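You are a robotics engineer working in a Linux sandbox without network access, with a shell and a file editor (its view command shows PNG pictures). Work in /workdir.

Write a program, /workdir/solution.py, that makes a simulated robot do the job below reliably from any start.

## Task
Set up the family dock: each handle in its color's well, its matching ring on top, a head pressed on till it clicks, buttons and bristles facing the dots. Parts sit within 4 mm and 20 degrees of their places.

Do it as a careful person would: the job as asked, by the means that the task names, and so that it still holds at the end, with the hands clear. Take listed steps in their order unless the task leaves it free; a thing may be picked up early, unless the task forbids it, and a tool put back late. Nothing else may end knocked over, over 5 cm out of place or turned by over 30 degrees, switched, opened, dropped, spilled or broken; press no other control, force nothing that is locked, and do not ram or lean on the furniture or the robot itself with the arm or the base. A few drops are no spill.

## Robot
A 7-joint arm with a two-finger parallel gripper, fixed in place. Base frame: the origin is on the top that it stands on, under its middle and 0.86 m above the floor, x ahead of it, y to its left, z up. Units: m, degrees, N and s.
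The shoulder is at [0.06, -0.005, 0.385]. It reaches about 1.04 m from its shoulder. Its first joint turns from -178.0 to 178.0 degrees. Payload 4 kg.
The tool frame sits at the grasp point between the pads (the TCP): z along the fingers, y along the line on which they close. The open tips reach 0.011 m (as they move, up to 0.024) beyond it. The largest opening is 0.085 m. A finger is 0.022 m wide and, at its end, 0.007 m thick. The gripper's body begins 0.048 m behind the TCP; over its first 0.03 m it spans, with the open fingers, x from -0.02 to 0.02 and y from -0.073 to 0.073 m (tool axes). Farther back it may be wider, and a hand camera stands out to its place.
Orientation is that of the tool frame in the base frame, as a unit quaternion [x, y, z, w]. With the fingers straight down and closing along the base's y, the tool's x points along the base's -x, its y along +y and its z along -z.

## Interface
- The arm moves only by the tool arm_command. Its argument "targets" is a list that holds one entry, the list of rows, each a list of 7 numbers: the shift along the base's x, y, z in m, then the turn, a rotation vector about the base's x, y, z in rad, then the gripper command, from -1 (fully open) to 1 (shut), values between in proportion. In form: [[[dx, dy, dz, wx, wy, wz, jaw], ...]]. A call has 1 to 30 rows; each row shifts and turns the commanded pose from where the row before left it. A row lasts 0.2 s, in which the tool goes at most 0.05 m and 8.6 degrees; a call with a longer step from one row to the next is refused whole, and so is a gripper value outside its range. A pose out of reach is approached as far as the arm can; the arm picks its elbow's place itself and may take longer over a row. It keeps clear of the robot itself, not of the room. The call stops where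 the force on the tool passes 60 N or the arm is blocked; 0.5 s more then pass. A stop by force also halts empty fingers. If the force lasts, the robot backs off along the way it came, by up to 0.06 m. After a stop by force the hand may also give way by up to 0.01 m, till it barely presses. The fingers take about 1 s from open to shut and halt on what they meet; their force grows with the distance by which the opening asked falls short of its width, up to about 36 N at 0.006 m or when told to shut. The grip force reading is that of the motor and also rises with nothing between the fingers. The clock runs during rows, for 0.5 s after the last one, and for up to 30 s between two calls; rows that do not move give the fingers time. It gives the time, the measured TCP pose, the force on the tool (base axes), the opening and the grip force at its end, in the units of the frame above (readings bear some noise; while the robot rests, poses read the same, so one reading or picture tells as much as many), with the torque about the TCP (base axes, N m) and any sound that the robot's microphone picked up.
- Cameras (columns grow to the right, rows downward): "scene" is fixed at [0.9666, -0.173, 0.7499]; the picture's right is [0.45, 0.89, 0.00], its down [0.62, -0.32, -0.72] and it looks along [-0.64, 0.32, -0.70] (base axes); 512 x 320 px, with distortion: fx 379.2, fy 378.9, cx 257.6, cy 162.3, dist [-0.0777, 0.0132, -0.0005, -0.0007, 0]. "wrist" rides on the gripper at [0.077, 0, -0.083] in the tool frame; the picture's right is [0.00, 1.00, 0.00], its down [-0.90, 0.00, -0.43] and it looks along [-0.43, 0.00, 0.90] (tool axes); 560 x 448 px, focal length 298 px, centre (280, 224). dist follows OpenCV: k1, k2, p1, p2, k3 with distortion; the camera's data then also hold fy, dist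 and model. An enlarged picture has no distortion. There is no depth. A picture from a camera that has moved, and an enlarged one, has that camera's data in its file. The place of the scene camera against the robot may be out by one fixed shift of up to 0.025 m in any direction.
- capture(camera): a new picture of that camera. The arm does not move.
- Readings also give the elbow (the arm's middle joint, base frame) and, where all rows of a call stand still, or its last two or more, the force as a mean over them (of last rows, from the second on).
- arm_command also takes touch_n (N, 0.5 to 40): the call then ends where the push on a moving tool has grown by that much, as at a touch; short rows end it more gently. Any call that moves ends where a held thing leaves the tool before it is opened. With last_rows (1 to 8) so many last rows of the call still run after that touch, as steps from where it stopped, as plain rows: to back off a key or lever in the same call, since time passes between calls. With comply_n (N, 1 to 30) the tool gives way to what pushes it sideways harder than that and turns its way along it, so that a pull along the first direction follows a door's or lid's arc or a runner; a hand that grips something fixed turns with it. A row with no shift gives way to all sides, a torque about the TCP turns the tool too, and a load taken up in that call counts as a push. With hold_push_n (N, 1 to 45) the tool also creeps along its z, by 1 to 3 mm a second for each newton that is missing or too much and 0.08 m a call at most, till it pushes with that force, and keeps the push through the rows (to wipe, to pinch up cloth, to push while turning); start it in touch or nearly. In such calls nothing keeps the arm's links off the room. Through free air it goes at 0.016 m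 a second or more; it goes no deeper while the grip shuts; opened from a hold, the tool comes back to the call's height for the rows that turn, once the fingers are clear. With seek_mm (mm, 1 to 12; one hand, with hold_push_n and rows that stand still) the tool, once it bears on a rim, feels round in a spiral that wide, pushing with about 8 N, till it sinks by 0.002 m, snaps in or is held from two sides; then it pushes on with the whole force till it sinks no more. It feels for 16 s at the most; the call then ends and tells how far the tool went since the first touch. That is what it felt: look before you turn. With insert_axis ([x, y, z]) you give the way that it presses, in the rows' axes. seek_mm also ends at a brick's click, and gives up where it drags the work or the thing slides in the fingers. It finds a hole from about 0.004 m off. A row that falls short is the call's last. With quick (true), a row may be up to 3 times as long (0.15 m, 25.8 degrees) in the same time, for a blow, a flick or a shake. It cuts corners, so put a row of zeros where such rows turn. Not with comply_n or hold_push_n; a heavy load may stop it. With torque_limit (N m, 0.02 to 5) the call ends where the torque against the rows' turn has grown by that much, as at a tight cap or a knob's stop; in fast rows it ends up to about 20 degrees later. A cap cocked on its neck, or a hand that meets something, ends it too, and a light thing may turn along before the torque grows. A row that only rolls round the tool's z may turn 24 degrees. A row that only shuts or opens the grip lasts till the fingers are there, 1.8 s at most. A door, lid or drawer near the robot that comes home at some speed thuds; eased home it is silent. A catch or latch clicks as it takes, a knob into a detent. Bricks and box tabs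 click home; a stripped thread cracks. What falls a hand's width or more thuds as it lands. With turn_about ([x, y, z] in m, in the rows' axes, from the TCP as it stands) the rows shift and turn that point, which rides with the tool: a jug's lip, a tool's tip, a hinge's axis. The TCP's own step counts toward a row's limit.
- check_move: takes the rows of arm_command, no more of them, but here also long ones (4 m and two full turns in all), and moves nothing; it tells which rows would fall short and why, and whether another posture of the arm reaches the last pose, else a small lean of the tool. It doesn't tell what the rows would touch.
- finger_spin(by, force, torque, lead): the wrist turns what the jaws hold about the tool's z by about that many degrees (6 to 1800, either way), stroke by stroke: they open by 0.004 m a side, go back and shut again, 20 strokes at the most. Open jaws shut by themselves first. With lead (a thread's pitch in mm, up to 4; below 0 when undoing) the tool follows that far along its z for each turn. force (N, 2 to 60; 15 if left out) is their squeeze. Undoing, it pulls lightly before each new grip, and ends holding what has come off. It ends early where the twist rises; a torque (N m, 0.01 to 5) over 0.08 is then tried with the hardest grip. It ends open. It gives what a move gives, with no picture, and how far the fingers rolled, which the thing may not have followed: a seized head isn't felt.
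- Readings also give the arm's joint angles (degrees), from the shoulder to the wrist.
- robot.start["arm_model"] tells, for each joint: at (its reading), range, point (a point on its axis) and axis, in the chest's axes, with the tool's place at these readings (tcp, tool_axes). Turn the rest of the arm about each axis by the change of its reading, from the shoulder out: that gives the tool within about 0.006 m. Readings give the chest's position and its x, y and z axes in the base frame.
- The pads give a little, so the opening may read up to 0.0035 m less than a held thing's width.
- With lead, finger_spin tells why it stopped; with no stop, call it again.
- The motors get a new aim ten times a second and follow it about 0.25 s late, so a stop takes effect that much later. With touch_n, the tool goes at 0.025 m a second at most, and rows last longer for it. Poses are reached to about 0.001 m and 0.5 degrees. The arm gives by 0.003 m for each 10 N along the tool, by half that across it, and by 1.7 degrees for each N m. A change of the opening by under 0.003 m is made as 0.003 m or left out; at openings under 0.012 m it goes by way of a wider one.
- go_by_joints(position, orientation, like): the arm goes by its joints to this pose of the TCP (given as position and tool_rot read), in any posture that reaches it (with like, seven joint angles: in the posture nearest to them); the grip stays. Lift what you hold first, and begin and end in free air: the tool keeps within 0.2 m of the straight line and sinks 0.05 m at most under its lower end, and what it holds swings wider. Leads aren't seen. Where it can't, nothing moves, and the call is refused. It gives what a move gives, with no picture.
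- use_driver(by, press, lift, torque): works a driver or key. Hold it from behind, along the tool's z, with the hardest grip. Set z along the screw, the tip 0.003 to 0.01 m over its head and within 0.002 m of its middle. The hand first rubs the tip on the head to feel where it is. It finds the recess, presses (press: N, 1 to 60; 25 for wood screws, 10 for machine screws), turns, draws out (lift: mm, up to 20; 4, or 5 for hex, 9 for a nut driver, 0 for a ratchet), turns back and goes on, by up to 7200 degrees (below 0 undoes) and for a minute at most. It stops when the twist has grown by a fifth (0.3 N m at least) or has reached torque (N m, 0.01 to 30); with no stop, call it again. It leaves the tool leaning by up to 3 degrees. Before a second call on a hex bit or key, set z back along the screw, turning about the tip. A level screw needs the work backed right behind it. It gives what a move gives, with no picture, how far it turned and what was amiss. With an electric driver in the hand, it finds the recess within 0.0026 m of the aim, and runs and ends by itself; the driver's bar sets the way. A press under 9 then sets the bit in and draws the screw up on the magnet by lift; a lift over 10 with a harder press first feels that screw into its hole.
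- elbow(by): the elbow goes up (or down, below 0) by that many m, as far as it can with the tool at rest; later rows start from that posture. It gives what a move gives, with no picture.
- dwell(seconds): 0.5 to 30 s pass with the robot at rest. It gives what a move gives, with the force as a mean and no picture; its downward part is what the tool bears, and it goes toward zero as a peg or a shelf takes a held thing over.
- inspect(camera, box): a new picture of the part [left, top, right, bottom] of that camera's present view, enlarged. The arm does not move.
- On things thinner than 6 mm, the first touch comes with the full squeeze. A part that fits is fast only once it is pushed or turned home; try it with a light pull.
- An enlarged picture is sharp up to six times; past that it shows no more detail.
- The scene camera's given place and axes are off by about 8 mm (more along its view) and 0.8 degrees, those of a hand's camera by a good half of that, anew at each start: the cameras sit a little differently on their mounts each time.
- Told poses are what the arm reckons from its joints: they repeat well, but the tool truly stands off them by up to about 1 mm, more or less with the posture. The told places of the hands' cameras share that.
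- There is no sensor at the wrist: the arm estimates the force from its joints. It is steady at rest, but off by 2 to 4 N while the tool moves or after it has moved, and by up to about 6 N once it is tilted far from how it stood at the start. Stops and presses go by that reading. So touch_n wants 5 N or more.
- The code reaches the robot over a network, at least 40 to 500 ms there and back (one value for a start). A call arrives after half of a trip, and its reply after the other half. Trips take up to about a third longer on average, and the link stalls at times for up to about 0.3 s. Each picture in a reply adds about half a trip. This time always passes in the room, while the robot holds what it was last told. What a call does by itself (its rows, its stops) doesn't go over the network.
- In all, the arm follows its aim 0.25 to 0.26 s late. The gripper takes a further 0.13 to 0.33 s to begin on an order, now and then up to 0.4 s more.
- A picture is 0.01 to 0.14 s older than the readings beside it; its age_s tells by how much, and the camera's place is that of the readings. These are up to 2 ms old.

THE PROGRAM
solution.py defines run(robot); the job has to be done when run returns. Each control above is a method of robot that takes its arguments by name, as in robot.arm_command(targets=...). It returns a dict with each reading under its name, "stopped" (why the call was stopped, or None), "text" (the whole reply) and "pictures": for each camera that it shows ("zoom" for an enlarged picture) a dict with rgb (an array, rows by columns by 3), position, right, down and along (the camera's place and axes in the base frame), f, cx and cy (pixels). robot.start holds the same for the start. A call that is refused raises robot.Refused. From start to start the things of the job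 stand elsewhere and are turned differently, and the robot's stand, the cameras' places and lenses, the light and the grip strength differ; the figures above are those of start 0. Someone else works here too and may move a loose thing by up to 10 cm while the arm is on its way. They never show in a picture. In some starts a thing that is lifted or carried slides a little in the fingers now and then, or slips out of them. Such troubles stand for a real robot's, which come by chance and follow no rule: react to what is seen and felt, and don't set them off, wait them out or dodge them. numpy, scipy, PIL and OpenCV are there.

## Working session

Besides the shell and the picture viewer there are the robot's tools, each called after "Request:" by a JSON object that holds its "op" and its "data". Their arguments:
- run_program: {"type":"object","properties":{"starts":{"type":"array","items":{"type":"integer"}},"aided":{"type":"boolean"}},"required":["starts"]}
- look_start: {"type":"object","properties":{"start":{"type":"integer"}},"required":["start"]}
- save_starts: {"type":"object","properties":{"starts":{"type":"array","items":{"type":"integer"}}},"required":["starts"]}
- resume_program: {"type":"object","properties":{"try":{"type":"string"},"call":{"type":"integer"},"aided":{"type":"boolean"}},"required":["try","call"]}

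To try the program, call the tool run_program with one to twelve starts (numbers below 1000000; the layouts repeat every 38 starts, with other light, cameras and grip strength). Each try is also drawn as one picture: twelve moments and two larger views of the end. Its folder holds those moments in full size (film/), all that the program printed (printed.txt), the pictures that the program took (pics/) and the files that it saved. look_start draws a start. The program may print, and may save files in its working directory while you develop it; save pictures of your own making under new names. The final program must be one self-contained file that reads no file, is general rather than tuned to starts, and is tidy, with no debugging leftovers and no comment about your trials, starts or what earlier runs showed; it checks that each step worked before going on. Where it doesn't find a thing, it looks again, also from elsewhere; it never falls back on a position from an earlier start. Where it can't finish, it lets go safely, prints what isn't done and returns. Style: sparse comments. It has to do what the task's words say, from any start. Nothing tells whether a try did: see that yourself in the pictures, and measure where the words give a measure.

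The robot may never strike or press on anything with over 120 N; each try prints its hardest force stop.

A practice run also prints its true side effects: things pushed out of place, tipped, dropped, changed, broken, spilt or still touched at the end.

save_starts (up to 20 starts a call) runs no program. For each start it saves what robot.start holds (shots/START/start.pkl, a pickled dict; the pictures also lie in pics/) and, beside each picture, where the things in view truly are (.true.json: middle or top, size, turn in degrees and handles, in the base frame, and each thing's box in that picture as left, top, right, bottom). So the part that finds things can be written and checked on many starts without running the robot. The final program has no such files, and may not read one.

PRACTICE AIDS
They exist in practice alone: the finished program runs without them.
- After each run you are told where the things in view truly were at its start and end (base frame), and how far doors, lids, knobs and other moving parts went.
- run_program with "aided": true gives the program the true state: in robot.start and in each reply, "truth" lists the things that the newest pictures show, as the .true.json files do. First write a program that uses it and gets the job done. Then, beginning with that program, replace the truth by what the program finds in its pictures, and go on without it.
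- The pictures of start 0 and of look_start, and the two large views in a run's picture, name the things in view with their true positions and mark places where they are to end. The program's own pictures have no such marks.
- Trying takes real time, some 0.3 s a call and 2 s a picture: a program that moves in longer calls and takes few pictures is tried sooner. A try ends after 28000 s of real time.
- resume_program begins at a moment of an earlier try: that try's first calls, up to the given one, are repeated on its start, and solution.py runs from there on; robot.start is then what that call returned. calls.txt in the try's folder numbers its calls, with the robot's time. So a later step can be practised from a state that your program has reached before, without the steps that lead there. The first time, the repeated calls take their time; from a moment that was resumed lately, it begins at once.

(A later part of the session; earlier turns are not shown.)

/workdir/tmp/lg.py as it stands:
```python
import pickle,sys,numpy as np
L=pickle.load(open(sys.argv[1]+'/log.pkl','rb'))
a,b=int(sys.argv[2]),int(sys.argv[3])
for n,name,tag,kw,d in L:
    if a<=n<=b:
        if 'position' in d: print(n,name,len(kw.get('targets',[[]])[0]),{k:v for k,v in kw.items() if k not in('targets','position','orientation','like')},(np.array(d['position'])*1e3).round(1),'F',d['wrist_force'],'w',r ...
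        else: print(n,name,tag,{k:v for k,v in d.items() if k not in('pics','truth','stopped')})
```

Request:
{"op": "run_program", "data": {"starts": [0,9,12,15,22,26,29,31], "aided": true}}

```text
start 0: the program ran to its end; ended at 426 s after 327 calls; force stops 0; side effects: none; picture: runs/013_start0/film.png
truly, at the start (base frame, m): pink brush handle middle [0.31, 0.15, 0.084], turned 0.0 degrees; pink marker ring middle [0.689, 0.215, 0.016], turned -45.0 degrees; blue brush handle middle [0.31, 0.245, 0.084], turned 0.0 degrees; blue marker ring middle [0.335, 0.088, 0.01], turned 128.0 degrees; green brush handle middle [0.245, 0.245, 0.084], turned 0.0 degrees; green marker ring middle [0.611, 0.167, 0.016], turned 127.0 degrees; purple brush handle middle [0.245, 0.15, 0.084], turned 0.0 degrees; purple marker ring middle [0.391, 0.089, 0.011], turned 170.0 degrees; new brush head middle [0.65, 0.128, 0.05], turned 0.0 degrees; new brush head middle [0.715, 0.128, 0.05], turned 0.0 degrees; new brush head middle [0.65, 0.272, 0.05], turned 0.0 degrees; new brush head middle [0.715, 0.272, 0.05], turned 0.0 degrees
truly, at the end (base frame, m): pink brush handle middle [0.397, 0.234, 0.094], turned -2.0 degrees; pink marker ring middle [0.397, 0.235, 0.144], turned 180.0 degrees; blue brush handle middle [0.452, 0.236, 0.094], turned -1.0 degrees; blue marker ring middle [0.453, 0.235, 0.144], turned -111.0 degrees; green brush handle middle [0.508, 0.235, 0.094], turned -1.0 degrees; green marker ring middle [0.508, 0.234, 0.144], turned 167.0 degrees; purple brush handle middle [0.563, 0.236, 0.094], turned -1.0 degrees; purple marker ring middle [0.563, 0.237, 0.144], turned -63.0 degrees; new brush head middle [0.567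, 0.231, 0.193], turned 23.0 degrees; new brush head middle [0.508, 0.233, 0.186], turned 6.0 degrees; new brush head middle [0.397, 0.233, 0.186], turned 12.0 degrees; new brush head middle [0.518, 0.163, 0.02], turned 53.0 degrees; family dock middle [0.48, 0.228, 0.028], turned 0.0 degrees; toothbrush parts board middle [0.48, 0.195, 0.015], turned 0.0 degrees; shaker start key middle [0.435, 0.36, 0.035], slid to -0.0 (shut 0.0, open 0.003); shaker cradle middle [0.452, 0.405, 0.049], turned to -0.0 degrees (shut 0.0, open 8.0)
truly, parts that move: shaker start key slides from 0 (shut) to 3 (open) mm: -0 at the start, -0 to -0 on the way, -0 at the end; shaker cradle turns from 0 (shut) to 8 (open) degrees: -0 at the start, -0 to -0 on the way, -0 at the end; brush washer key slides from 0 (shut) to 3 (open) mm: -0 at the start, -0 to -0 on the way, -0 at the end; charger switch turns from 0 (shut) to 50 (open) degrees: -0 at the start, -0 to -0 on the way, -0 at the end; nail lamp timer key slides from 0 (shut) to 3 (open) mm: -0 at the start, -0 to -0 on the way, -0 at the end
SEEK 18
NOSNAP 3
SEEK 18
NOSNAP 1

start 9: the program ran to its end; ended at 408 s after 322 calls; force stops 0; side effects: none; picture: runs/013_start9/film.png
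truly, at the start (base frame, m): pink brush handle middle [0.113, 0.325, 0.084], turned 45.0 degrees; pink marker ring middle [0.123, 0.244, 0.01], turned 55.0 degrees; blue brush handle middle [0.046, 0.392, 0.084], turned 45.0 degrees; blue marker ring middle [0.399, 0.686, 0.004], turned -65.0 degrees; green brush handle middle [0.0, 0.346, 0.084], turned 45.0 degrees; green marker ring middle [-0.002, 0.435, 0.004], turned 6.0 degrees; purple brush handle middle [0.067, 0.279, 0.084], turned 45.0 degrees; purple marker ring middle [0.356, 0.506, 0.016], turned 80.0 degrees; new brush head middle [0.37, 0.55, 0.05], turned 45.0 degrees; new brush head middle [0.416, 0.596, 0.05], turned 45.0 degrees; new brush head middle [0.268, 0.651, 0.05], turned 45.0 degrees; new brush head middle [0.314, 0.697, 0.05], turned 45.0 degrees; shaker start key middle [0.053, 0.562, 0.035], slid to -0.0 (shut 0.0, open 0.003); charger switch middle [-0.109, 0.477, 0.027], turned to -0.0 degrees (shut 0.0, open 50.0); shaker cradle middle [0.033, 0.606, 0.049], turned to -0.0 degrees (shut 0.0, open 8.0); brush washer plug middle [-0.203, 0.683, 0.192], turned 45.0 degrees
truly, at the end (base frame, m): pink brush handle middle [0.115, 0.446, 0.094], turned 44.0 degrees; pink marker ring middle [0.123, 0.244, 0.01], turned 55.0 degrees; blue brush handle middle [0.154, 0.485, 0.094], turned 50.0 degrees; blue marker ring middle [0.153, 0.484, 0.144], turned -106.0 degrees; green brush handle middle [0.193, 0.525, 0.094], turned 46.0 degrees; green marker ring middle [0.193, 0.525, 0.144], turned 52.0 degrees; purple brush handle middle [0.233, 0.564, 0.094], turned 47.0 degrees; purple marker ring middle [0.233, 0.564, 0.144], turned 171.0 degrees; new brush head middle [0.234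, 0.563, 0.186], turned 47.0 degrees; new brush head middle [0.194, 0.524, 0.186], turned 46.0 degrees; new brush head middle [0.155, 0.484, 0.186], turned 60.0 degrees; new brush head middle [0.115, 0.445, 0.186], turned 44.0 degrees; family dock middle [0.178, 0.501, 0.028], turned 45.0 degrees; toothbrush parts board middle [0.202, 0.477, 0.015], turned 45.0 degrees; shaker start key middle [0.053, 0.562, 0.035], slid to -0.0 (shut 0.0, open 0.003); shaker cradle middle [0.033, 0.606, 0.049], turned to -0.0 degrees (shut 0.0, open 8.0)
truly, parts that move: shaker start key slides from 0 (shut) to 3 (open) mm: -0 at the start, -0 to -0 on the way, -0 at the end; charger switch turns from 0 (shut) to 50 (open) degrees: -0 at the start, -0 to -0 on the way, -0 at the end; shaker cradle turns from 0 (shut) to 8 (open) degrees: -0 at the start, -0 to -0 on the way, -0 at the end; brush washer key slides from 0 (shut) to 3 (open) mm: -0 at the start, -0 to -0 on the way, -0 at the end; flosser switch turns from 0 (shut) to 50 (open) degrees: -0 at the start, -0 to -0 on the way, -0 at the end
TROUBLE pink ring width pink ring
TROUBLE pink ring width pink ring
TROUBLE pink ring width pink ring
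TROUBLE pink ring width pink ring

start 12: the program crashed; ended at 98 s after 68 calls; force stops 0; side effects: tb handle green is still touched; picture: runs/013_start12/film.png
truly, at the start (base frame, m): pink brush handle middle [0.148, 0.361, 0.084], turned 45.0 degrees; pink marker ring middle [0.245, 0.384, 0.016], turned 61.0 degrees; blue brush handle middle [0.081, 0.428, 0.084], turned 45.0 degrees; blue marker ring middle [0.408, 0.525, 0.004], turned -1.0 degrees; green brush handle middle [0.035, 0.382, 0.084], turned 45.0 degrees; green marker ring middle [0.366, 0.486, 0.01], turned 56.0 degrees; purple brush handle middle [0.103, 0.315, 0.084], turned 45.0 degrees; purple marker ring middle [0.466, 0.593, 0.012], turned -133.0 degrees; new brush head middle [0.405, 0.585, 0.05], turned 45.0 degrees; new brush head middle [0.451, 0.631, 0.05], turned 45.0 degrees; new brush head middle [0.303, 0.687, 0.05], turned 45.0 degrees; new brush head middle [0.349, 0.733, 0.05], turned 45.0 degrees; battery charger plug middle [-0.21, 0.676, 0.192], turned 45.0 degrees; brush washer plug middle [-0.167, 0.719, 0.192], turned 45.0 degrees; charger switch middle [-0.074, 0.512, 0.027], turned to -0.0 degrees (shut 0.0, open 50.0); nail lamp timer key middle [-0.202, 0.361, 0.086], slid to -0.0 (shut 0.0, open 0.003)
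truly, at the end (base frame, m): pink brush handle middle [0.149, 0.482, 0.094], turned 45.0 degrees; pink marker ring middle [0.245, 0.384, 0.016], turned 61.0 degrees; blue brush handle middle [0.124, 0.377, 0.042], turned 40.0 degrees; blue marker ring middle [0.408, 0.525, 0.004], turned -1.0 degrees; green brush handle middle [0.036, 0.382, 0.084], turned 45.0 degrees; green marker ring middle [0.366, 0.486, 0.01], turned 56.0 degrees; purple brush handle middle [0.103, 0.315, 0.084], turned 45.0 degrees; purple marker ring middle [0.466, 0.593, 0.012], turned -133.0 degrees; new brush head middle [0.405, 0.585, 0.05], turned 45.0 degrees; new brush head middle [0.451, 0.631, 0.05], turned 45.0 degrees; new brush head middle [0.303, 0.687, 0.05], turned 45.0 degrees; new brush head middle [0.349, 0.733, 0.05], turned 45.0 degrees; gel nail swatch middle [0.013, 0.256, 0.004], turned 135.0 degrees; charger switch middle [-0.074, 0.512, 0.027], turned to -0.0 degrees (shut 0.0, open 50.0); gel nail swatch middle [-0.029, 0.213, 0.004], turned 135.0 degrees; battery charger middle [-0.065, 0.56, 0.024], turned 45.0 degrees
truly, parts that move: charger switch turns from 0 (shut) to 50 (open) degrees: -0 at the start, -0 to -0 on the way, -0 at the end; nail lamp timer key slides from 0 (shut) to 3 (open) mm: -0 at the start, -0 to -0 on the way, -0 at the end; shaker start key slides from 0 (shut) to 3 (open) mm: -0 at the start, -0 to -0 on the way, -0 at the end; shaker cradle turns from 0 (shut) to 8 (open) degrees: -0 at the start, -0 to -0 on the way, -0 at the end; brush washer key slides from 0 (shut) to 3 (open) mm: -0 at the start, -0 to -0 on the way, -0 at the end
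TROUBLE blue handle the arm did not arrive (stopped in row 4: the held thing left the tool
TROUBLE green handle lift green handle stopped in row 3: the held thing left the tool; the 
Traceback (most recent call last):
  File "solution.py", line 672, in run
    try: Job(spy).run()
         ~~~~~~~~~~~~^^
  File "solution.py", line 654, in run
    if s.attempt(s.put, handles[i], i) != 'again': break
       ~~~~~~~~~^^^^^^^^^^^^^^^^^^^^^^
  File "solution.py", line 610, in attempt
    try: f(part, *a)
         ~^^^^^^^^^^
  File "solution.py", line 551, in put
    hold, opening, shut = s.pick(part, there, lambda h: seatings(part, h, seat))
                          ~~~~~~^^^^^^^^^^^^^^^^^^^^^^^^^^^^^^^^^^^^^^^^^^^^^^^^
  File "solution.py", line 545, in pick
    if stop: raise Trouble(f'lift {part} {stop}')
             ^^^^^^^^^^^^^^^^^^^^^^^^^^^^^^^^^^^^
<run_path>.Trouble: lift green handle stopped in row 3: the held thing left the tool; the commanded pose is now the measured one

start 15: the program ran to its end; ended at 365 s after 309 calls; force stops 0; side effects: none; picture: runs/013_start15/film.png
truly, at the start (base frame, m): pink brush handle middle [0.36, 0.15, 0.084], turned 0.0 degrees; pink marker ring middle [0.595, 0.305, 0.01], turned -177.0 degrees; blue brush handle middle [0.36, 0.245, 0.084], turned 0.0 degrees; blue marker ring middle [0.551, 0.081, 0.004], turned -11.0 degrees; green brush handle middle [0.295, 0.245, 0.084], turned 0.0 degrees; green marker ring middle [0.502, 0.288, 0.016], turned 114.0 degrees; purple brush handle middle [0.295, 0.15, 0.084], turned 0.0 degrees; purple marker ring middle [0.5, 0.11, 0.016], turned 47.0 degrees; new brush head middle [0.7, 0.128, 0.05], turned 0.0 degrees; new brush head middle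 [0.765, 0.128, 0.05], turned 0.0 degrees; new brush head middle [0.7, 0.272, 0.05], turned 0.0 degrees; new brush head middle [0.765, 0.272, 0.05], turned 0.0 degrees
truly, at the end (base frame, m): pink brush handle middle [0.446, 0.234, 0.094], turned 1.0 degrees; pink marker ring middle [0.612, 0.332, 0.01], turned -113.0 degrees; blue brush handle middle [0.503, 0.235, 0.094], turned 5.0 degrees; blue marker ring middle [0.503, 0.235, 0.144], turned 40.0 degrees; green brush handle middle [0.557, 0.235, 0.094], turned 2.0 degrees; green marker ring middle [0.558, 0.235, 0.144], turned 69.0 degrees; purple brush handle middle [0.613, 0.235, 0.094], turned 2.0 degrees; purple marker ring middle [0.614, 0.235, 0.144], turned -102.0 degrees; new brush head middle [0.613, 0.233, 0.186], turned 3.0 degrees; new brush head middle [0.557, 0.233, 0.186], turned 2.0 degrees; new brush head middle [0.503, 0.234, 0.186], turned 17.0 degrees; new brush head middle [0.446, 0.233, 0.186], turned -7.0 degrees; family dock middle [0.53, 0.228, 0.028], turned 0.0 degrees; toothbrush parts board middle [0.53, 0.195, 0.015], turned 0.0 degrees; shaker start key middle [0.485, 0.36, 0.035], slid to -0.0 (shut 0.0, open 0.003); shaker cradle middle [0.502, 0.405, 0.049], turned to -0.0 degrees (shut 0.0, open 8.0)
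truly, parts that move: shaker start key slides from 0 (shut) to 3 (open) mm: -0 at the start, -0 to -0 on the way, -0 at the end; shaker cradle turns from 0 (shut) to 8 (open) degrees: -0 at the start, -0 to -0 on the way, -0 at the end; brush washer key slides from 0 (shut) to 3 (open) mm: -0 at the start, -0 to -0 on the way, -0 at the end
TROUBLE pink ring lift pink ring stopped in row 2: the held thing left the tool; the com
TROUBLE pink ring no plan pink ring
TROUBLE pink ring no plan pink ring
TROUBLE pink ring no plan pink ring
TROUBLE pink ring no plan pink ring

start 22: the program ran to its end; ended at 340 s after 283 calls; force stops 0; side effects: none; picture: runs/013_start22/film.png
truly, at the start (base frame, m): pink brush handle middle [0.31, 0.2, 0.084], turned 0.0 degrees; pink marker ring middle [0.638, 0.263, 0.016], turned 13.0 degrees; blue brush handle middle [0.31, 0.295, 0.084], turned 0.0 degrees; blue marker ring middle [0.713, 0.233, 0.016], turned 59.0 degrees; green brush handle middle [0.245, 0.295, 0.084], turned 0.0 degrees; green marker ring middle [0.636, 0.359, 0.004], turned 167.0 degrees; purple brush handle middle [0.245, 0.2, 0.084], turned 0.0 degrees; purple marker ring middle [0.217, 0.351, 0.011], turned 141.0 degrees; new brush head middle [0.65, 0.177, 0.05], turned 0.0 degrees; new brush head middle [0.715, 0.177, 0.05], turned 0.0 degrees; new brush head middle [0.65, 0.321, 0.05], turned 0.0 degrees; new brush head middle [0.715, 0.321, 0.05], turned 0.0 degrees
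truly, at the end (base frame, m): pink brush handle middle [0.396, 0.285, 0.094], turned 0.0 degrees; pink marker ring middle [0.396, 0.285, 0.144], turned -65.0 degrees; blue brush handle middle [0.452, 0.285, 0.094], turned 5.0 degrees; blue marker ring middle [0.452, 0.285, 0.144], turned -68.0 degrees; green brush handle middle [0.507, 0.284, 0.094], turned 1.0 degrees; green marker ring middle [0.636, 0.359, 0.004], turned 167.0 degrees; purple brush handle middle [0.563, 0.284, 0.094], turned 3.0 degrees; purple marker ring middle [0.217, 0.351, 0.011], turned 139.0 degrees; new brush head middle [0.563, 0.283, 0.186], turned 5.0 degrees; new brush head middle [0.507, 0.283, 0.186], turned 1.0 degrees; new brush head middle [0.452, 0.283, 0.186], turned 7.0 degrees; new brush head middle [0.396, 0.284, 0.186], turned 0.0 degrees; family dock middle [0.48, 0.278, 0.028], turned 0.0 degrees; toothbrush parts board middle [0.48, 0.245, 0.015], turned 0.0 degrees; shaker start key middle [0.435, 0.41, 0.035], slid to -0.0 (shut 0.0, open 0.003); shaker cradle middle [0.452, 0.455, 0.049], turned to -0.0 degrees (shut 0.0, open 8.0)
truly, parts that move: shaker start key slides from 0 (shut) to 3 (open) mm: -0 at the start, -0 to -0 on the way, -0 at the end; shaker cradle turns from 0 (shut) to 8 (open) degrees: -0 at the start, -0 to -0 on the way, -0 at the end; brush washer key slides from 0 (shut) to 3 (open) mm: -0 at the start, -0 to -0 on the way, -0 at the end; charger switch turns from 0 (shut) to 50 (open) degrees: -0 at the start, -0 to -0 on the way, -0 at the end
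TROUBLE green ring no plan green ring
TROUBLE green ring no plan green ring
TROUBLE green ring no plan green ring
TROUBLE green ring no plan green ring
TROUBLE purple ring no plan purple ring
TROUBLE purple ring no plan purple ring
TROUBLE purple ring no plan purple ring
TROUBLE purple ring no plan purple ring

start 26: the program ran to its end; ended at 420 s after 318 calls; force stops 0; side effects: none; picture: runs/013_start26/film.png
truly, at the start (base frame, m): pink brush handle middle [0.31, 0.2, 0.084], turned 0.0 degrees; pink marker ring middle [0.631, 0.283, 0.016], turned -164.0 degrees; blue brush handle middle [0.31, 0.295, 0.084], turned 0.0 degrees; blue marker ring middle [0.521, 0.34, 0.016], turned -108.0 degrees; green brush handle middle [0.245, 0.295, 0.084], turned 0.0 degrees; green marker ring middle [0.195, 0.208, 0.004], turned -62.0 degrees; purple brush handle middle [0.245, 0.2, 0.084], turned 0.0 degrees; purple marker ring middle [0.256, 0.139, 0.011], turned 166.0 degrees; new brush head middle [0.65, 0.177, 0.05], turned 0.0 degrees; new brush head middle [0.715, 0.177, 0.05], turned 0.0 degrees; new brush head middle [0.65, 0.321, 0.05], turned 0.0 degrees; new brush head middle [0.715, 0.321, 0.05], turned 0.0 degrees; nail lamp timer key middle [0.062, 0.448, 0.086], slid to -0.0 (shut 0.0, open 0.003); nail lamp middle [0.09, 0.433, 0.042], turned 0.0 degrees; charger switch middle [0.26, 0.465, 0.027], turned to -0.0 degrees (shut 0.0, open 50.0); battery charger plug middle [0.28, 0.676, 0.192], turned 0.0 degrees
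truly, at the end (base frame, m): pink brush handle middle [0.397, 0.284, 0.094], turned -2.0 degrees; pink marker ring middle [0.396, 0.284, 0.144], turned 110.0 degrees; blue brush handle middle [0.452, 0.285, 0.094], turned 4.0 degrees; blue marker ring middle [0.452, 0.284, 0.144], turned -154.0 degrees; green brush handle middle [0.507, 0.284, 0.094], turned 2.0 degrees; green marker ring middle [0.507, 0.284, 0.144], turned 69.0 degrees; purple brush handle middle [0.563, 0.284, 0.094], turned 1.0 degrees; purple marker ring middle [0.564, 0.284, 0.144], turned -66.0 degrees; new brush head middle [0.563, 0.282, 0.186], turned 4.0 degrees; new brush head middle [0.507, 0.282, 0.186], turned 4.0 degrees; new brush head middle [0.452, 0.283, 0.186], turned 8.0 degrees; new brush head middle [0.396, 0.283, 0.186], turned -4.0 degrees; family dock middle [0.48, 0.278, 0.028], turned 0.0 degrees; toothbrush parts board middle [0.48, 0.245, 0.015], turned 0.0 degrees; shaker start key middle [0.435, 0.41, 0.035], slid to -0.0 (shut 0.0, open 0.003); shaker cradle middle [0.452, 0.455, 0.049], turned to -0.0 degrees (shut 0.0, open 8.0)
truly, parts that move: nail lamp timer key slides from 0 (shut) to 3 (open) mm: -0 at the start, -0 to -0 on the way, -0 at the end; charger switch turns from 0 (shut) to 50 (open) degrees: -0 at the start, -0 to -0 on the way, -0 at the end; shaker start key slides from 0 (shut) to 3 (open) mm: -0 at the start, -0 to -0 on the way, -0 at the end; shaker cradle turns from 0 (shut) to 8 (open) degrees: -0 at the start, -0 to -0 on the way, -0 at the end; brush washer key slides from 0 (shut) to 3 (open) mm: -0 at the start, -0 to -0 on the way, -0 at the end; flosser switch turns from 0 (shut) to 50 (open) degrees: -0 at the start, -0 to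 -0 on the way, -0 at the end

start 29: the program crashed; ended at 2 s after 2 calls; force stops 0; side effects: none; picture: runs/013_start29/film.png
truly, at the start (base frame, m): pink brush handle middle [0.26, 0.2, 0.084], turned 0.0 degrees; pink marker ring middle [0.488, 0.179, 0.016], turned -15.0 degrees; blue brush handle middle [0.26, 0.295, 0.084], turned 0.0 degrees; blue marker ring middle [0.707, 0.191, 0.011], turned -147.0 degrees; green brush handle middle [0.195, 0.295, 0.084], turned 0.0 degrees; green marker ring middle [0.396, 0.372, 0.004], turned -139.0 degrees; purple brush handle middle [0.195, 0.2, 0.084], turned 0.0 degrees; purple marker ring middle [0.47, 0.133, 0.004], turned -90.0 degrees; new brush head middle [0.6, 0.177, 0.05], turned 0.0 degrees; new brush head middle [0.665, 0.177, 0.05], turned 0.0 degrees; new brush head middle [0.6, 0.321, 0.05], turned 0.0 degrees; new brush head middle [0.665, 0.321, 0.05], turned 0.0 degrees
truly, at the end (base frame, m): pink brush handle middle [0.26, 0.2, 0.084], turned 0.0 degrees; pink marker ring middle [0.488, 0.179, 0.016], turned -15.0 degrees; blue brush handle middle [0.26, 0.295, 0.084], turned 0.0 degrees; blue marker ring middle [0.707, 0.191, 0.011], turned -147.0 degrees; green brush handle middle [0.195, 0.295, 0.084], turned 0.0 degrees; green marker ring middle [0.396, 0.372, 0.004], turned -139.0 degrees; purple brush handle middle [0.195, 0.2, 0.084], turned 0.0 degrees; purple marker ring middle [0.47, 0.133, 0.004], turned -90.0 degrees; new brush head middle [0.6, 0.177, 0.05], turned 0.0 degrees; new brush head middle [0.665, 0.177, 0.05], turned 0.0 degrees; new brush head middle [0.6, 0.321, 0.05], turned 0.0 degrees; new brush head middle [0.665, 0.321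, 0.05], turned 0.0 degrees
Traceback (most recent call last):
  File "solution.py", line 272, in unwind
    self._read(self.robot.go_by_joints(position=(pose.p / 1e3).tolist(), like=[float(q) for q in like],
               ~~~~~~~~~~~~~~~~~~~~~~~^^^^^^^^^^^^^^^^^^^^^^^^^^^^^^^^^^^^^^^^^^^^^^^^^^^^^^^^^^^^^^^^^
  File "solution.py", line 464, in call
    rep = getattr(s.r, name)(**kw)
Refused: it found no way there; nothing moved

During handling of the above exception, another exception occurred:

Traceback (most recent call last):
  File "solution.py", line 672, in run
    try: Job(spy).run()
         ~~~~~~~~~~~~^^
  File "solution.py", line 634, in run
    if first: arm.move(within_reach(arm.aim + max(0, 300 - arm.aim.p[2]) * Z)); arm.unwind(goal); first = False
                                                                                ~~~~~~~~~~^^^^^^
  File "solution.py", line 275, in unwind
    raise Trouble(f'no posture reaches the pose ({refusal})')
<run_path>.Trouble: no posture reaches the pose (it found no way there; nothing moved)

start 31: the program ran to its end; ended at 345 s after 258 calls; force stops 0; side effects: none; picture: runs/013_start31/film.png
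truly, at the start (base frame, m): pink brush handle middle [0.31, 0.2, 0.084], turned 0.0 degrees; pink marker ring middle [0.352, 0.351, 0.011], turned 98.0 degrees; blue brush handle middle [0.31, 0.295, 0.084], turned 0.0 degrees; blue marker ring middle [0.714, 0.256, 0.016], turned -77.0 degrees; green brush handle middle [0.245, 0.295, 0.084], turned 0.0 degrees; green marker ring middle [0.248, 0.344, 0.016], turned 149.0 degrees; purple brush handle middle [0.245, 0.2, 0.084], turned 0.0 degrees; purple marker ring middle [0.228, 0.133, 0.004], turned -22.0 degrees; new brush head middle [0.65, 0.178, 0.05], turned 0.0 degrees; new brush head middle [0.715, 0.178, 0.05], turned 0.0 degrees; new brush head middle [0.65, 0.322, 0.05], turned 0.0 degrees; new brush head middle [0.715, 0.322, 0.05], turned 0.0 degrees; shaker cradle middle [0.452, 0.455, 0.049], turned to -0.0 degrees (shut 0.0, open 8.0); shaker start key middle [0.435, 0.41, 0.035], slid to -0.0 (shut 0.0, open 0.003); rechargeable battery middle [0.496, 0.486, 0.058], turned 90.0 degrees; family dock middle [0.48, 0.278, 0.028], turned 0.0 degrees
truly, at the end (base frame, m): pink brush handle middle [0.31, 0.2, 0.084], turned 0.0 degrees; pink marker ring middle [0.478, 0.089, 0.004], turned 8.0 degrees; blue brush handle middle [0.451, 0.286, 0.094], turned 3.0 degrees; blue marker ring middle [0.451, 0.286, 0.144], turned 150.0 degrees; green brush handle middle [0.507, 0.284, 0.094], turned 3.0 degrees; green marker ring middle [0.507, 0.284, 0.144], turned 18.0 degrees; purple brush handle middle [0.563, 0.284, 0.094], turned 2.0 degrees; purple marker ring middle [0.563, 0.285, 0.144], turned -156.0 degrees; new brush head middle [0.563, 0.283, 0.186], turned 3.0 degrees; new brush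 head middle [0.507, 0.283, 0.186], turned 4.0 degrees; new brush head middle [0.452, 0.284, 0.186], turned 15.0 degrees; new brush head middle [0.715, 0.322, 0.05], turned 0.0 degrees; family dock middle [0.48, 0.278, 0.028], turned 0.0 degrees; toothbrush parts board middle [0.48, 0.245, 0.015], turned 0.0 degrees; shaker start key middle [0.435, 0.41, 0.035], slid to -0.0 (shut 0.0, open 0.003); shaker cradle middle [0.452, 0.455, 0.049], turned to -0.0 degrees (shut 0.0, open 8.0)
truly, parts that move: shaker cradle turns from 0 (shut) to 8 (open) degrees: -0 at the start, -0 to -0 on the way, -0 at the end; shaker start key slides from 0 (shut) to 3 (open) mm: -0 at the start, -0 to -0 on the way, -0 at the end; brush washer key slides from 0 (shut) to 3 (open) mm: -0 at the start, -0 to -0 on the way, -0 at the end; charger switch turns from 0 (shut) to 50 (open) degrees: -0 at the start, -0 to -0 on the way, -0 at the end
TROUBLE pink handle the arm did not arrive (out of reach, approached as far as the arm can
TROUBLE pink handle the arm did not arrive (out of reach, approached as far as the arm can
TROUBLE pink handle the arm did not arrive (out of reach, approached as far as the arm can
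```

```bash
cd /workdir; f(){ grep -v "the force on the tool changed" runs/013_start$1/log.txt | cut -c1-260; }; echo == 12; f 12; python3 tmp/lg.py runs/013_start12 44 68 | cut -c1-230; echo == 0; f 0 | grep -A40 -m1 "hover.*head" | grep -v "^hover" | cut -c1-700
```

```text
== 12
hover 30 pink handle hand [  0.4   0.2 115.5] brd [-170.  -45.   84.] tilt 0 yaw 0 w 40.5 q [-10.   8.  37. -84.]
grasp pink handle miss [ 0.4  0.5 -0.5] w 23.900000000000002 F [-0.1 -0.5  2.1] cost 0.5959057000513934
held 37 pink handle hand [ 0.5  0.2 42.5] brd [-82.3  39.9 158. ] tilt 0 yaw 0 w 23.9 q [ -9.   8.  49. -86.]
seat pink handle [-0.7 -0.4  1.6] [ 0.1 -1.6  1.9]
placed 45 pink handle hand [  0.9  -0.  122.9] brd [-83.7  39.9  94. ] tilt 0 yaw 0 w 40.0 q [-10.   8.  51. -86.]
hover 48 blue handle hand [  0.   -0.3 116.4] brd [-170.    49.8   84. ] tilt 0 yaw 0 w 40.0 q [-10.   8.  42. -95.]
grasp blue handle miss [ 0.2  0.3 -0. ] w 23.900000000000002 F [-0.2 -2.2  1.2] cost 3.5959057000513934
   # 56 arm_command stopped in row 4: the held thing left the tool; the commanded pose is now the measured one  [0.3, -1.7, -1.3]
TROUBLE blue handle the arm did not arrive (stopped in row 4: the held thing left the tool; the commanded pose is now the measured one) at [-170.1   49.8  292.2] w 0.0
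after 57 blue handle hand [ 43.9  51.2 250. ] brd [-175.7  -16.7   42. ] tilt 91 yaw -5 w 0.0 q [-12.   6.  57. -93.]
after 58 blue handle hand [ 43.9  51.2 250. ] brd [-175.7  -16.7   42. ] tilt 91 yaw -5 w 0.0 q [-12.   6.  57. -93.]
hover 62 green handle hand [  0.2  -0.3 115.8] brd [-235.1   49.8   84. ] tilt 0 yaw 0 w 40.0 q [ -12.    9.   38. -102.]
grasp green handle miss [-0.1 -0.3 -0. ] w 23.900000000000002 F [ 0.1 -1.7  1.7] cost 0.5959057000513934
   # 66 arm_command stopped in row 3: the held thing left the tool; the commanded pose is now the measured one  [0.1, 0.0, -0.5]
TROUBLE green handle lift green handle stopped in row 3: the held thing left the tool; the commanded pose is now the measured one at [-234.8   50.   157.3] w 10.8
after 67 green handle hand [ 1.   0.3 73.3] brd [-234.3   49.    84. ] tilt 0 yaw 0 w 10.8 q [  -9.   10.   30. -103.]
after 68 green handle hand [ 1.   0.3 73.3] brd [-234.3   49.    84. ] tilt 0 yaw 0 w 10.8 q [  -9.   10.   30. -103.]
44 arm_command 4 {} [148.3 482.  216.9] F [0.4, -0.7, -0.5] w 40.0 q [ 73  37 -10  93   8  51 -86] None {}
45 inspect placed pink handle {'2.67 times; it has an f, cx and cy of its own': ''}
46 check_move placed pink handle {'every row is in reach': ''}
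47 arm_command 8 {} [ 81.2 427.7 200.4] F [0.2, -1.8, 0.8] w 40.0 q [ 80  32 -10 106   8  42 -95] None {}
48 inspect hover blue handle {'2.69 times; it has an f, cx and cy of its own': ''}
49 arm_command 2 {} [ 81.6 428.4 175.4] F [-0.4, -2.8, 0.0] w 40.0 q [ 80  35  -9 108   8  38 -95] None {}
50 arm_command 2 {} [ 80.7 427.2 175.1] F [0.0, -0.9, -0.7] w 40.0 q [ 80  35  -9 108   8  38 -95] None {}
51 arm_command 2 {} [ 80.7 427.9 175.1] F [-0.3, -1.7, -0.4] w 40.0 q [ 80  35  -9 108   8  38 -95] None {}
52 arm_command 5 {'touch_n': 10} [ 81.2 428.3 125.1] F [-0.6, -2.4, 1.0] w 40.0 q [ 82  41  -8 110  10  31 -96] None {}
53 arm_command 1 {} [ 81.2 428.3 125.1] F [-0.2, -2.2, 1.2] w 23.9 q [ 82  41  -8 110  10  30 -96] None {}
54 arm_command 3 {} [ 80.9 428.5 157.1] F [-1.7, 0.7, -1.8] w 23.9 q [ 81  37  -8 108   9  35 -95] None {}
55 check_move hover blue handle {'every row is in reach': ''}
56 arm_command 14 {} [ 80.9 428.  292.2] F [0.3, -1.7, -1.3] w 0.0 q [ 78  24 -12 100   6  57 -93] stopped in row 4: the held thing left the tool; the commanded pose is now the measured one {'stopped in row 4': 'the held thing lef
57 capture trouble {'taken': ''}
58 capture trouble {'taken': ''}
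59 arm_command 1 {} [ 80.7 427.7 321.9] F [-0.2, -0.5, -0.9] w 40.0 q [ 78  22 -13  96   5  62 -92] None {}
60 check_move trouble {'every row is in reach': ''}
61 arm_command 9 {} [ 35.  382.2 199.8] F [0.4, -1.6, 1.2] w 40.0 q [  85   28  -12  115    9   38 -102] None {}
62 inspect hover green handle {'2.68 times; it has an f, cx and cy of its own': ''}
63 arm_command 2 {} [ 34.7 382.1 174.9] F [0.1, -0.9, 0.5] w 40.0 q [  86   31  -11  116   10   34 -103] None {}
64 arm_command 6 {'touch_n': 10} [ 34.8 381.4 124.7] F [-0.1, -1.3, 1.8] w 40.0 q [  88   38   -8  118   11   25 -104] None {}
65 arm_command 1 {} [ 34.9 381.7 125.1] F [0.1, -1.7, 1.7] w 23.9 q [  88   37   -8  118   11   25 -104] None {}
66 arm_command 3 {} [ 35.  382.3 157.3] F [0.1, 0.0, -0.5] w 10.8 q [  87   33   -9  117   10   30 -103] stopped in row 3: the held thing left the tool; the commanded pose is now the measured one {'stopped in row 3': 'the held thi
67 capture trouble {'taken': ''}
68 capture trouble {'taken': ''}
== 0
grasp white head miss [-0.5  0.2  0.1] w 16.0 F [ 0.  -0.6  0. ] cost 0.5959057000513935
held 218 white head hand [ 2.7  0.2 -6.5] brd [ 85.  38. 249.] tilt 3 yaw 3 w 16.0 q [  3.  -2.  64. -68.]
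entry [ 1.   0.5 18.2] [ 0.  -0.8 -0.6]
seek [ 2.1 -0.3 18.2] time_s: 303.7 | position: [0.5656, 0.2349, 0.1968] | tool_rot: [0.922, -0.388, -0.003, 0.003] | wrist_force: [-0.3, -0.6, 8.1] | mean force: [-0.61, -0.22, 7.42] | torque: [0.04, 0.01, -0.17] | gripper_width: 0.016 | grasp_force: 35.8 | j
press 18.2:14 18.2:18 18.2:22 18.1:26 18.3:30 17.9:35 17.9:39 16.6:41 -1.7:19 -1.6:25 -2.0:28 -2.1:31 -2.1:35 -2.2:39 -2.3:44 -2.6:47  F [-0.5 -2.  45.7] off [ 1.6  0.2 -2.6]
placed 243 white head hand [ 5.1 -0.5 59.2] brd [ 88.  36. 193.] tilt 9 yaw 23 w 29.6 q [  4.  -3.  65. -68.]
grasp white head miss [ 0.3  0.  -4.2] w 16.0 F [-0.7 -1.1  3.9] cost 0.5959057000513935
held 255 white head hand [  1.1   0.4 -10.7] brd [ 27.  39. 243.] tilt 3 yaw 6 w 16.0 q [  4.  -2.  55. -70.]
entry [-0.3  0.7 13.8] [-1.2  0.4  3.2]
   # 266 arm_command None snap [-0.2, -0.3, 16.3]
press 12.6:7 7.8:5 7.2:9 6.1:12 5.7:15 4.9:19 0.7:17 snap F [-0.2 -0.3 16.3] off [-0.1  0.5  0.7]
placed 270 white head hand [ 2.4 -1.2 66.1] brd [ 29.  38. 186.] tilt 1 yaw 6 w 30.0 q [  4.  -2.  58. -70.]
grasp white head miss [ 0.3  0.  -3.7] w 16.299999999999997 F [-1.1  0.4  1. ] cost 0.5959057000513935
held 281 white head hand [  2.3   0.3 -10.3] brd [-28.  38. 244.] tilt 3 yaw 2 w 16.3 q [  5.  -3.  51. -72.]
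entry [ 0.8 -0.3 18.2] [-0.2 -0.7  1.8]
seek [ 3.  -0.2 18.2] time_s: 385.7 | position: [0.4553, 0.2348, 0.193] | tool_rot: [0.927, -0.374, 0.0, 0.001] | wrist_force: [-0.7, -1.4, 6.9] | mean force: [-0.32, -1.14, 7.89] | torque: [0.12, 0.0, -0.09] | gripper_width: 0.0163 | grasp_force: 35.9 | joint
press 18.1:12 18.2:16 18.2:22 18.2:27 17.8:33 17.9:38 17.6:44  F [-1.6 -3.  44.2] off [ 0.8  0.2 17.6]
   # 297 arm_command None thud [0.7, -0.7, -2.1]
placed 298 white head hand [ 39.2 -38.1  83.4] brd [ 28.  38. 186.] tilt 0 yaw 6 w 30.0 q [  5.  -2.  56. -73.]
grasp white head miss [ 0.3  0.4 -4. ] w 15.2 F [-0.4 -0.7  1.1] cost 16.285447388264423
held 309 white head hand [  2.6   0.9 -11. ] brd [-84.  37. 244.] tilt 1 yaw 11 w 15.2 q [  8.  -4.  46. -84.]
entry [ 0.2  0.3 14.1] [ 0.1 -0.8  2.1]
   # 320 arm_command None snap [-0.7, -0.5, 11.4]
press 12.8:4 8.5:2 6.5:6 5.8:9 4.9:14 0.4:11 snap F [-0.7 -0.5 11.4] off [ 0.4 -0.1  0.4]
placed 324 white head hand [ 2.  -1.5 65.8] brd [-83.  38. 186.] tilt 1 yaw 12 w 30.0 q [  7.  -3.  50. -85.]
```

View /workdir/runs/013_start12/film.png

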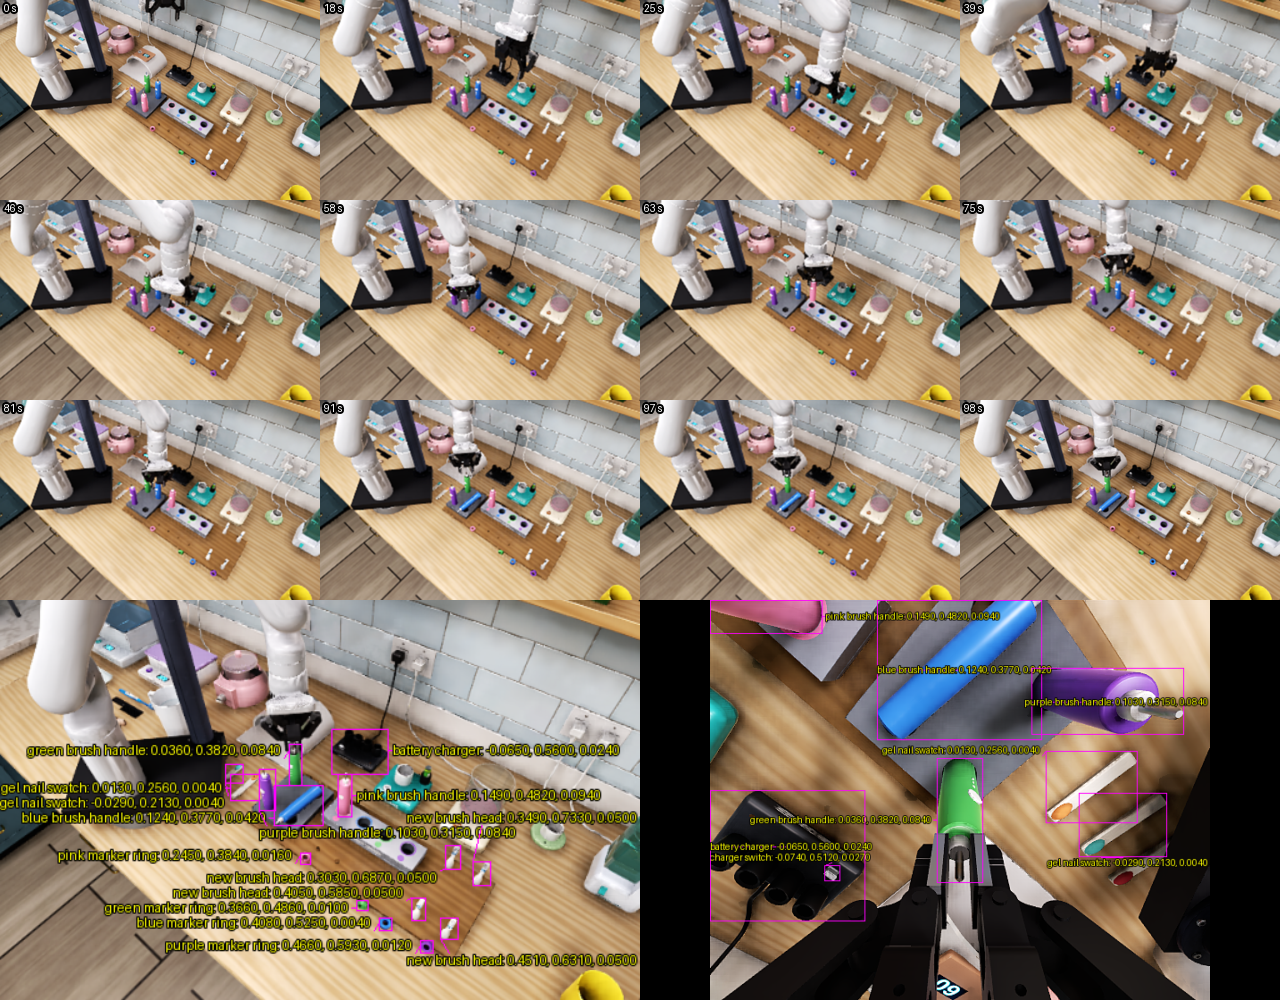

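```bash
cd /workdir; f(){ grep -v "the force on the tool changed" runs/013_start$1/log.txt | cut -c1-200; }; for s in 9 15 26; do echo == $s; f $s | grep -E "head|press|entry" | grep -v "^hover"; done | cut -c1-170 | head -64;  python3 tmp/lg.py runs/013_start31 28 52 | cut -c1-330 | grep -v inspect;  python3 tmp/lg.py runs/013_start29 0 1; python3 tmp/data.py runs/013_start9 3 0.6 "hover pink ring"; cp tmp/m1.png tmp/m2.png;  python3 tmp/data.py runs/013_start15 3 0.6 "hover pink ring" trouble
```

```text
== 9
grasp white head miss [0.1 0.1 0.2] w 16.400000000000002 F [-2.   0.   0.8] cost 0.5959057000513934
held 220 white head hand [ 1.   0.5 -7. ] brd [ 83.9  39.1 249. ] tilt 2 yaw 0 w 16.4 q [ -7.   6.  66. -77.]
entry [-0.3 -0.4 13.9] [-3.   0.8  2.9]
press 13.2:6 11.7:9 6.4:5 6.4:9 5.9:11 5.0:15 4.7:18 0.4:17 snap F [-1.9 -0.5 17. ] off [0.1 0.9 0.4]
placed 237 white head hand [ 1.5  3.1 75.2] brd [ 83.9  37.7 186. ] tilt 1 yaw 2 w 30.0 q [ -9.   6.  69. -77.]
grasp white head miss [ 0.4 -0.6  1.5] w 16.400000000000002 F [-1.3 -0.2  1.3] cost 0.5959057000513934
held 249 white head hand [ 0.9  0.5 -5.3] brd [ 28.   38.4 250. ] tilt 2 yaw 0 w 16.4 q [ -9.   6.  60. -80.]
entry [-0.   0.7 14. ] [-0.8  0.4  3.6]
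press 13.2:6 12.4:10 11.6:12 6.0:8 5.9:13 5.7:17 5.4:19 4.8:24 4.2:29 0.1:25 snap F [-1.2  0.6 24.8] off [-0.1  0.5  0.1]
placed 268 white head hand [ 0.8  1.2 76.7] brd [ 28.7  39.1 186. ] tilt 1 yaw 1 w 30.0 q [ -8.   6.  63. -80.]
grasp white head miss [ 0.2 -0.1  1.6] w 15.2 F [-1.5  0.2  1. ] cost 16.285447388264423
held 279 white head hand [ 1.8  0.4 -4.6] brd [-27.2  38.4 250. ] tilt 1 yaw 10 w 15.2 q [ -7.   5.  56. -90.]
entry [ 0.7  0.5 14. ] [-2.2  1.   3. ]
press 13.0:5 8.3:3 6.8:6 6.1:9 5.6:13 0.9:10 snap F [-0.8  1.8 10.8] off [ 0.1 -0.2  0.9]
placed 293 white head hand [ 1.4  0.  78.9] brd [-27.2  38.4 186. ] tilt 1 yaw 15 w 30.0 q [ -8.   6.  59. -91.]
grasp white head miss [-0.3 -0.1  2.7] w 16.400000000000002 F [-1.6  0.2  0.8] cost 13.36602540403967
held 303 white head hand [ 5.3  0.3 -3.7] brd [-85.9  39.1 251. ] tilt 3 yaw 0 w 16.4 q [-31.  23.  30. -14.]
entry [ 0.5  0.2 14.1] [-2.3  0.9  1.8]
press 12.5:5 8.9:3 7.0:4 6.0:10 5.2:14 4.3:18 -0.1:15 snap F [-1.5  0.2 15.6] off [ 0.2 -0.  -0.1]
placed 319 white head hand [-15.    2.4  76.4] brd [-83.7  38.4 186. ] tilt 1 yaw -1 w 30.0 q [-33.  21.  33. -12.]
== 15
grasp white head miss [-0.4  0.6  0.2] w 16.5 F [ 0.5 -2.   1.6] cost 0.5959057000513935
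held 208 white head hand [ 2.9  0.  -7.1] brd [ 85.  38. 249.] tilt 2 yaw 1 w 16.5 q [ -8.   6.  68. -72.]
entry [ 0.2 -0.1 14. ] [1.2 1.4 1.9]
press 13.2:5 12.2:6 6.7:4 6.6:8 6.1:12 5.3:15 4.6:18 4.3:22 -0.1:19 snap F [-1.2  0.8 19.1] off [ 0.   0.3 -0.1]
placed 224 white head hand [ 1.8  1.6 74.2] brd [ 84.  38. 186.] tilt 1 yaw 3 w 30.0 q [ -7.   5.  70. -70.]
grasp white head miss [0.  0.  0.7] w 16.5 F [-0.3 -0.4  1.4] cost 0.5959057000513935
held 236 white head hand [ 1.9 -0.5 -6.1] brd [ 29.  39. 249.] tilt 2 yaw 1 w 16.5 q [ -8.   6.  61. -74.]
entry [-0.1  0.  14.1] [-0.4 -0.2  3.6]
press 13.6:6 12.8:8 11.8:10 5.9:5 5.9:10 5.8:14 5.6:18 5.3:22 4.7:25 4.5:28 -0.4:27 snap F [ 0.2 -0.6 28. ] off [-0.4  0.5 -0.4]
placed 254 white head hand [ 1.6  1.5 75.8] brd [ 28.  38. 186.] tilt 1 yaw 2 w 30.0 q [ -8.   6.  64. -74.]
grasp white head miss [-0.3  0.1  1.3] w 15.299999999999999 F [0.8 0.7 1.9] cost 16.285447388264423
held 264 white head hand [ 2.2  0.6 -5. ] brd [-28.  38. 249.] tilt 0 yaw 12 w 15.3 q [ -6.   4.  56. -83.]
entry [ 0.  -0.4 14.6] [ 0.6 -0.8  1.6]
press 13.6:4 12.8:7 11.9:11 6.6:6 6.4:10 6.0:14 5.2:18 4.7:22 -0.3:19 snap F [ 0.2  1.  20.7] off [-0.4  0.1 -0.3]
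placed 280 white head hand [ 1.8 -0.1 76.1] brd [-27.  39. 186.] tilt 0 yaw 17 w 30.0 q [ -7.   5.  59. -84.]
grasp white head miss [ 0.  -0.   1.9] w 14.7 F [-0.2 -0.6  3.8] cost 13.079480019367612
held 292 white head hand [-5.4 -1.2 -4.5] brd [-84.  38. 250.] tilt 1 yaw -8 w 14.7 q [   1.  -17.   32. -131.]
entry [-0.3  0.1 15. ] [ 0.9 -0.3  2.5]
press 13.5:2 12.4:6 7.5:1 6.7:5 5.6:11 4.8:14 0.5:12 snap F [ 1.  -2.3 14.6] off [-0.3  0.5  0.5]
placed 306 white head hand [17.2 -1.  75.8] brd [-84.  38. 186.] tilt 1 yaw -7 w 29.7 q [   1.  -16.   36. -132.]
== 26
grasp white head miss [-0.1 -0.1 -0.3] w 16.0 F [0.6 1.1 0.6] cost 0.5959057000513935
held 218 white head hand [ 1.9  0.5 -8. ] brd [ 84.  38. 249.] tilt 2 yaw 2 w 16.0 q [ 16. -12.  66. -66.]
entry [ 0.6  0.5 13.9] [0.1 1.7 5. ]
press 13.3:7 12.7:9 11.9:11 5.5:8 5.9:12 5.8:15 5.8:18 4.8:22 4.7:26 4.3:28 -1.1:26 snap F [ 0.2  0.1 27.1] off [-0.4 -0.  -1.1]
placed 237 white head hand [ 1.9  0.9 72.7] brd [ 84.  38. 186.] tilt 1 yaw 4 w 30.0 q [ 16. -12.  68. -66.]
grasp white head miss [-0.1  0.   0.7] w 16.0 F [ 0.5 -0.7  0.5] cost 0.5959057000513935
held 249 white head hand [ 1.7  0.1 -6.5] brd [ 29.  38. 249.] tilt 2 yaw 1 w 16.0 q [ 16. -12.  60. -69.]
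entry [ 0.7  0.7 14. ] [0.  0.3 1.8]
press 13.3:4 12.0:6 7.0:4 6.4:8 5.5:11 4.8:14 0.5:12 snap F [ 0.6 -0.1 12.2] off [0.2 0.1 0.5]
placed 264 white head hand [-0.6  1.3 76.4] brd [ 27.  38. 186.] tilt 1 yaw 4 w 30.0 q [ 17. -12.  63. -69.]
grasp white head miss [-0.2 -0.1  1. ] w 15.2 F [ 0.1 -0.1  1.2] cost 16.285447388264423
held 274 white head hand [ 2.5  0.5 -4.9] brd [-28.  38. 249.] tilt 1 yaw 1 w 15.2 q [ 20. -14.  55. -84.]
entry [ 0.5 -0.4 14.5] [-1.5 -1.1  2.7]
press 13.3:4 9.2:4 7.3:6 6.3:6 5.5:12 4.6:16 0.5:14 snap F [ 1.5 -2.4 15.1] off [-0.1 -0.3  0.5]
placed 290 white head hand [ 2.6  0.1 77.3] brd [-28.  38. 186.] tilt 1 yaw 8 w 30.0 q [ 21. -13.  58. -85.]
grasp white head miss [-0.1  0.1  2. ] w 16.0 F [-0.2  1.8  2.9] cost 13.366025404039672
held 301 white head hand [ 5.4  0.4 -4.3] brd [-85.  39. 250.] tilt 2 yaw -3 w 16.0 q [-7.  2. 27.  3.]
entry [ 0.4 -0.2 14.8] [-0.2 -1.2  1.7]
press 13.6:4 12.4:8 8.0:5 7.4:7 5.7:12 5.1:17 0.6:14 snap F [ 0.5  0.7 14.6] off [-0.  -0.1  0.6]
placed 315 white head hand [-16.1   2.1  76.2] brd [-84.  38. 186.] tilt 1 yaw -4 w 30.0 q [-8.  2. 31.  3.]
28 check_move cal {'every row is in reach': ''}
29 arm_command 30 {} [350.6 355.3 139.7] F [-1.3, -2.9, 1.3] w 32.5 q [ 26  44 -32 108  34  31  12] None {}
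30 arm_command 2 {} [350.7 354.6 105.7] F [0.3, 0.0, 1.3] w 32.5 q [ 28  47 -28 109  36  26  10] None {}
32 arm_command 3 {} [351.2 354.7  51.1] F [-0.8, -1.1, 0.7] w 32.5 q [ 33  53 -21 110  40  18   7] None {}
33 arm_command 2 {} [352.2 354.5  51.2] F [-0.3, -0.7, 1.1] w 32.5 q [ 33  53 -21 110  40  18   7] None {}
34 arm_command 2 {'touch_n': 10} [352.5 354.5  30.7] F [-0.9, -0.4, 1.9] w 32.5 q [ 34  55 -18 109  41  15   6] None {}
35 arm_command 1 {} [352.3 354.4  30.6] F [-0.9, -0.3, 2.1] w 22.0 q [ 34  55 -18 109  41  15   6] None {}
36 arm_command 3 {} [351.7 354.4  63.9] F [-0.4, 0.2, 2.7] w 22.0 q [ 32  52 -22 110  39  20   8] None {}
37 check_move hover pink ring {'every row is in reach': ''}
38 arm_command 29 {} [472.2  89.6  49.3] F [0.9, 1.4, -0.6] w 22.0 q [  4  67 -23 142 -26 -71  12] None {}
40 arm_command 5 {'touch_n': 8} [472.3  90.3  29.2] F [0.6, -1.9, 3.4] w 22.0 q [  4  71 -22 141 -24 -73  12] None {}
41 arm_command 1 {} [472.4  90.2  29.1] F [0.1, -1.7, 3.4] w 31.9 q [  4  71 -22 141 -24 -73  12] None {}
42 arm_command 3 {} [450.9  90.   57.5] F [0.1, -1.1, 0.8] w 31.9 q [ -23  101  -69  145  -34 -108   60] None {}
44 check_move laid pink ring {'would fall short': 'row 1, 2, 3, 4 (row 1: joint 4, 6 at its end (1 is at the shoulder); short by 0.033 m and 0.0 degrees; another posture of the arm reaches the last pose)'}
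45 arm_command 5 {} [451.8  91.2  60.9] F [1.2, 0.1, -0.4] w 40.0 q [ -25  112  -79  145  -32 -117   73] None {'out of reach, approached as far as the arm can': 'row 1 (row 1: joint 4, 6 at its end (1 is at the shoulder); short by 0.033 m and 0.0 degrees)'}
46 capture trouble {'taken': ''}
47 capture trouble {'taken': ''}
48 arm_command 1 {} [453.6  91.5  70.6] F [-0.6, 0.6, 0.1] w 40.0 q [ -24  110  -81  145  -35 -118   72] None {'out of reach, approached as far as the arm can': 'row 1 (row 1: joint 4, 6 at its end (1 is at the shoulder); short by 0.021 m and 0.0 degrees)'}
49 arm_command 5 {} [455.6  91.7  81.6] F [-0.1, -1.9, 0.0] w 40.0 q [ -23  108  -83  145  -39 -118   70] None {'out of reach, approached as far as the arm can': 'row 1 (row 1: joint 4, 6 at its end (1 is at the shoulder); short by 0.023 m and 0.0 degrees)'}
50 capture trouble {'taken': ''}
51 capture trouble {'taken': ''}
52 arm_command 1 {} [456.4  92.7  90.8] F [-0.6, 0.1, -1.3] w 40.0 q [ -23  106  -85  145  -41 -118   70] None {'out of reach, approached as far as the arm can': 'row 1 (row 1: joint 4, 6 at its end (1 is at the shoulder); short by 0.02 m and 0.0 degrees)'}
0 start 0 {} [ 523.5 -146.6  367.6] F [-0.2, 0.1, 0.0] w 85.2 q [  10   30   46   81  -22   78 -144] None {}
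1 arm_command 1 {} [ 523.5 -146.5  367.6] F [-0.2, 0.2, 0.0] w 60.5 q [  10   30   46   81  -22   78 -144] None {}
```

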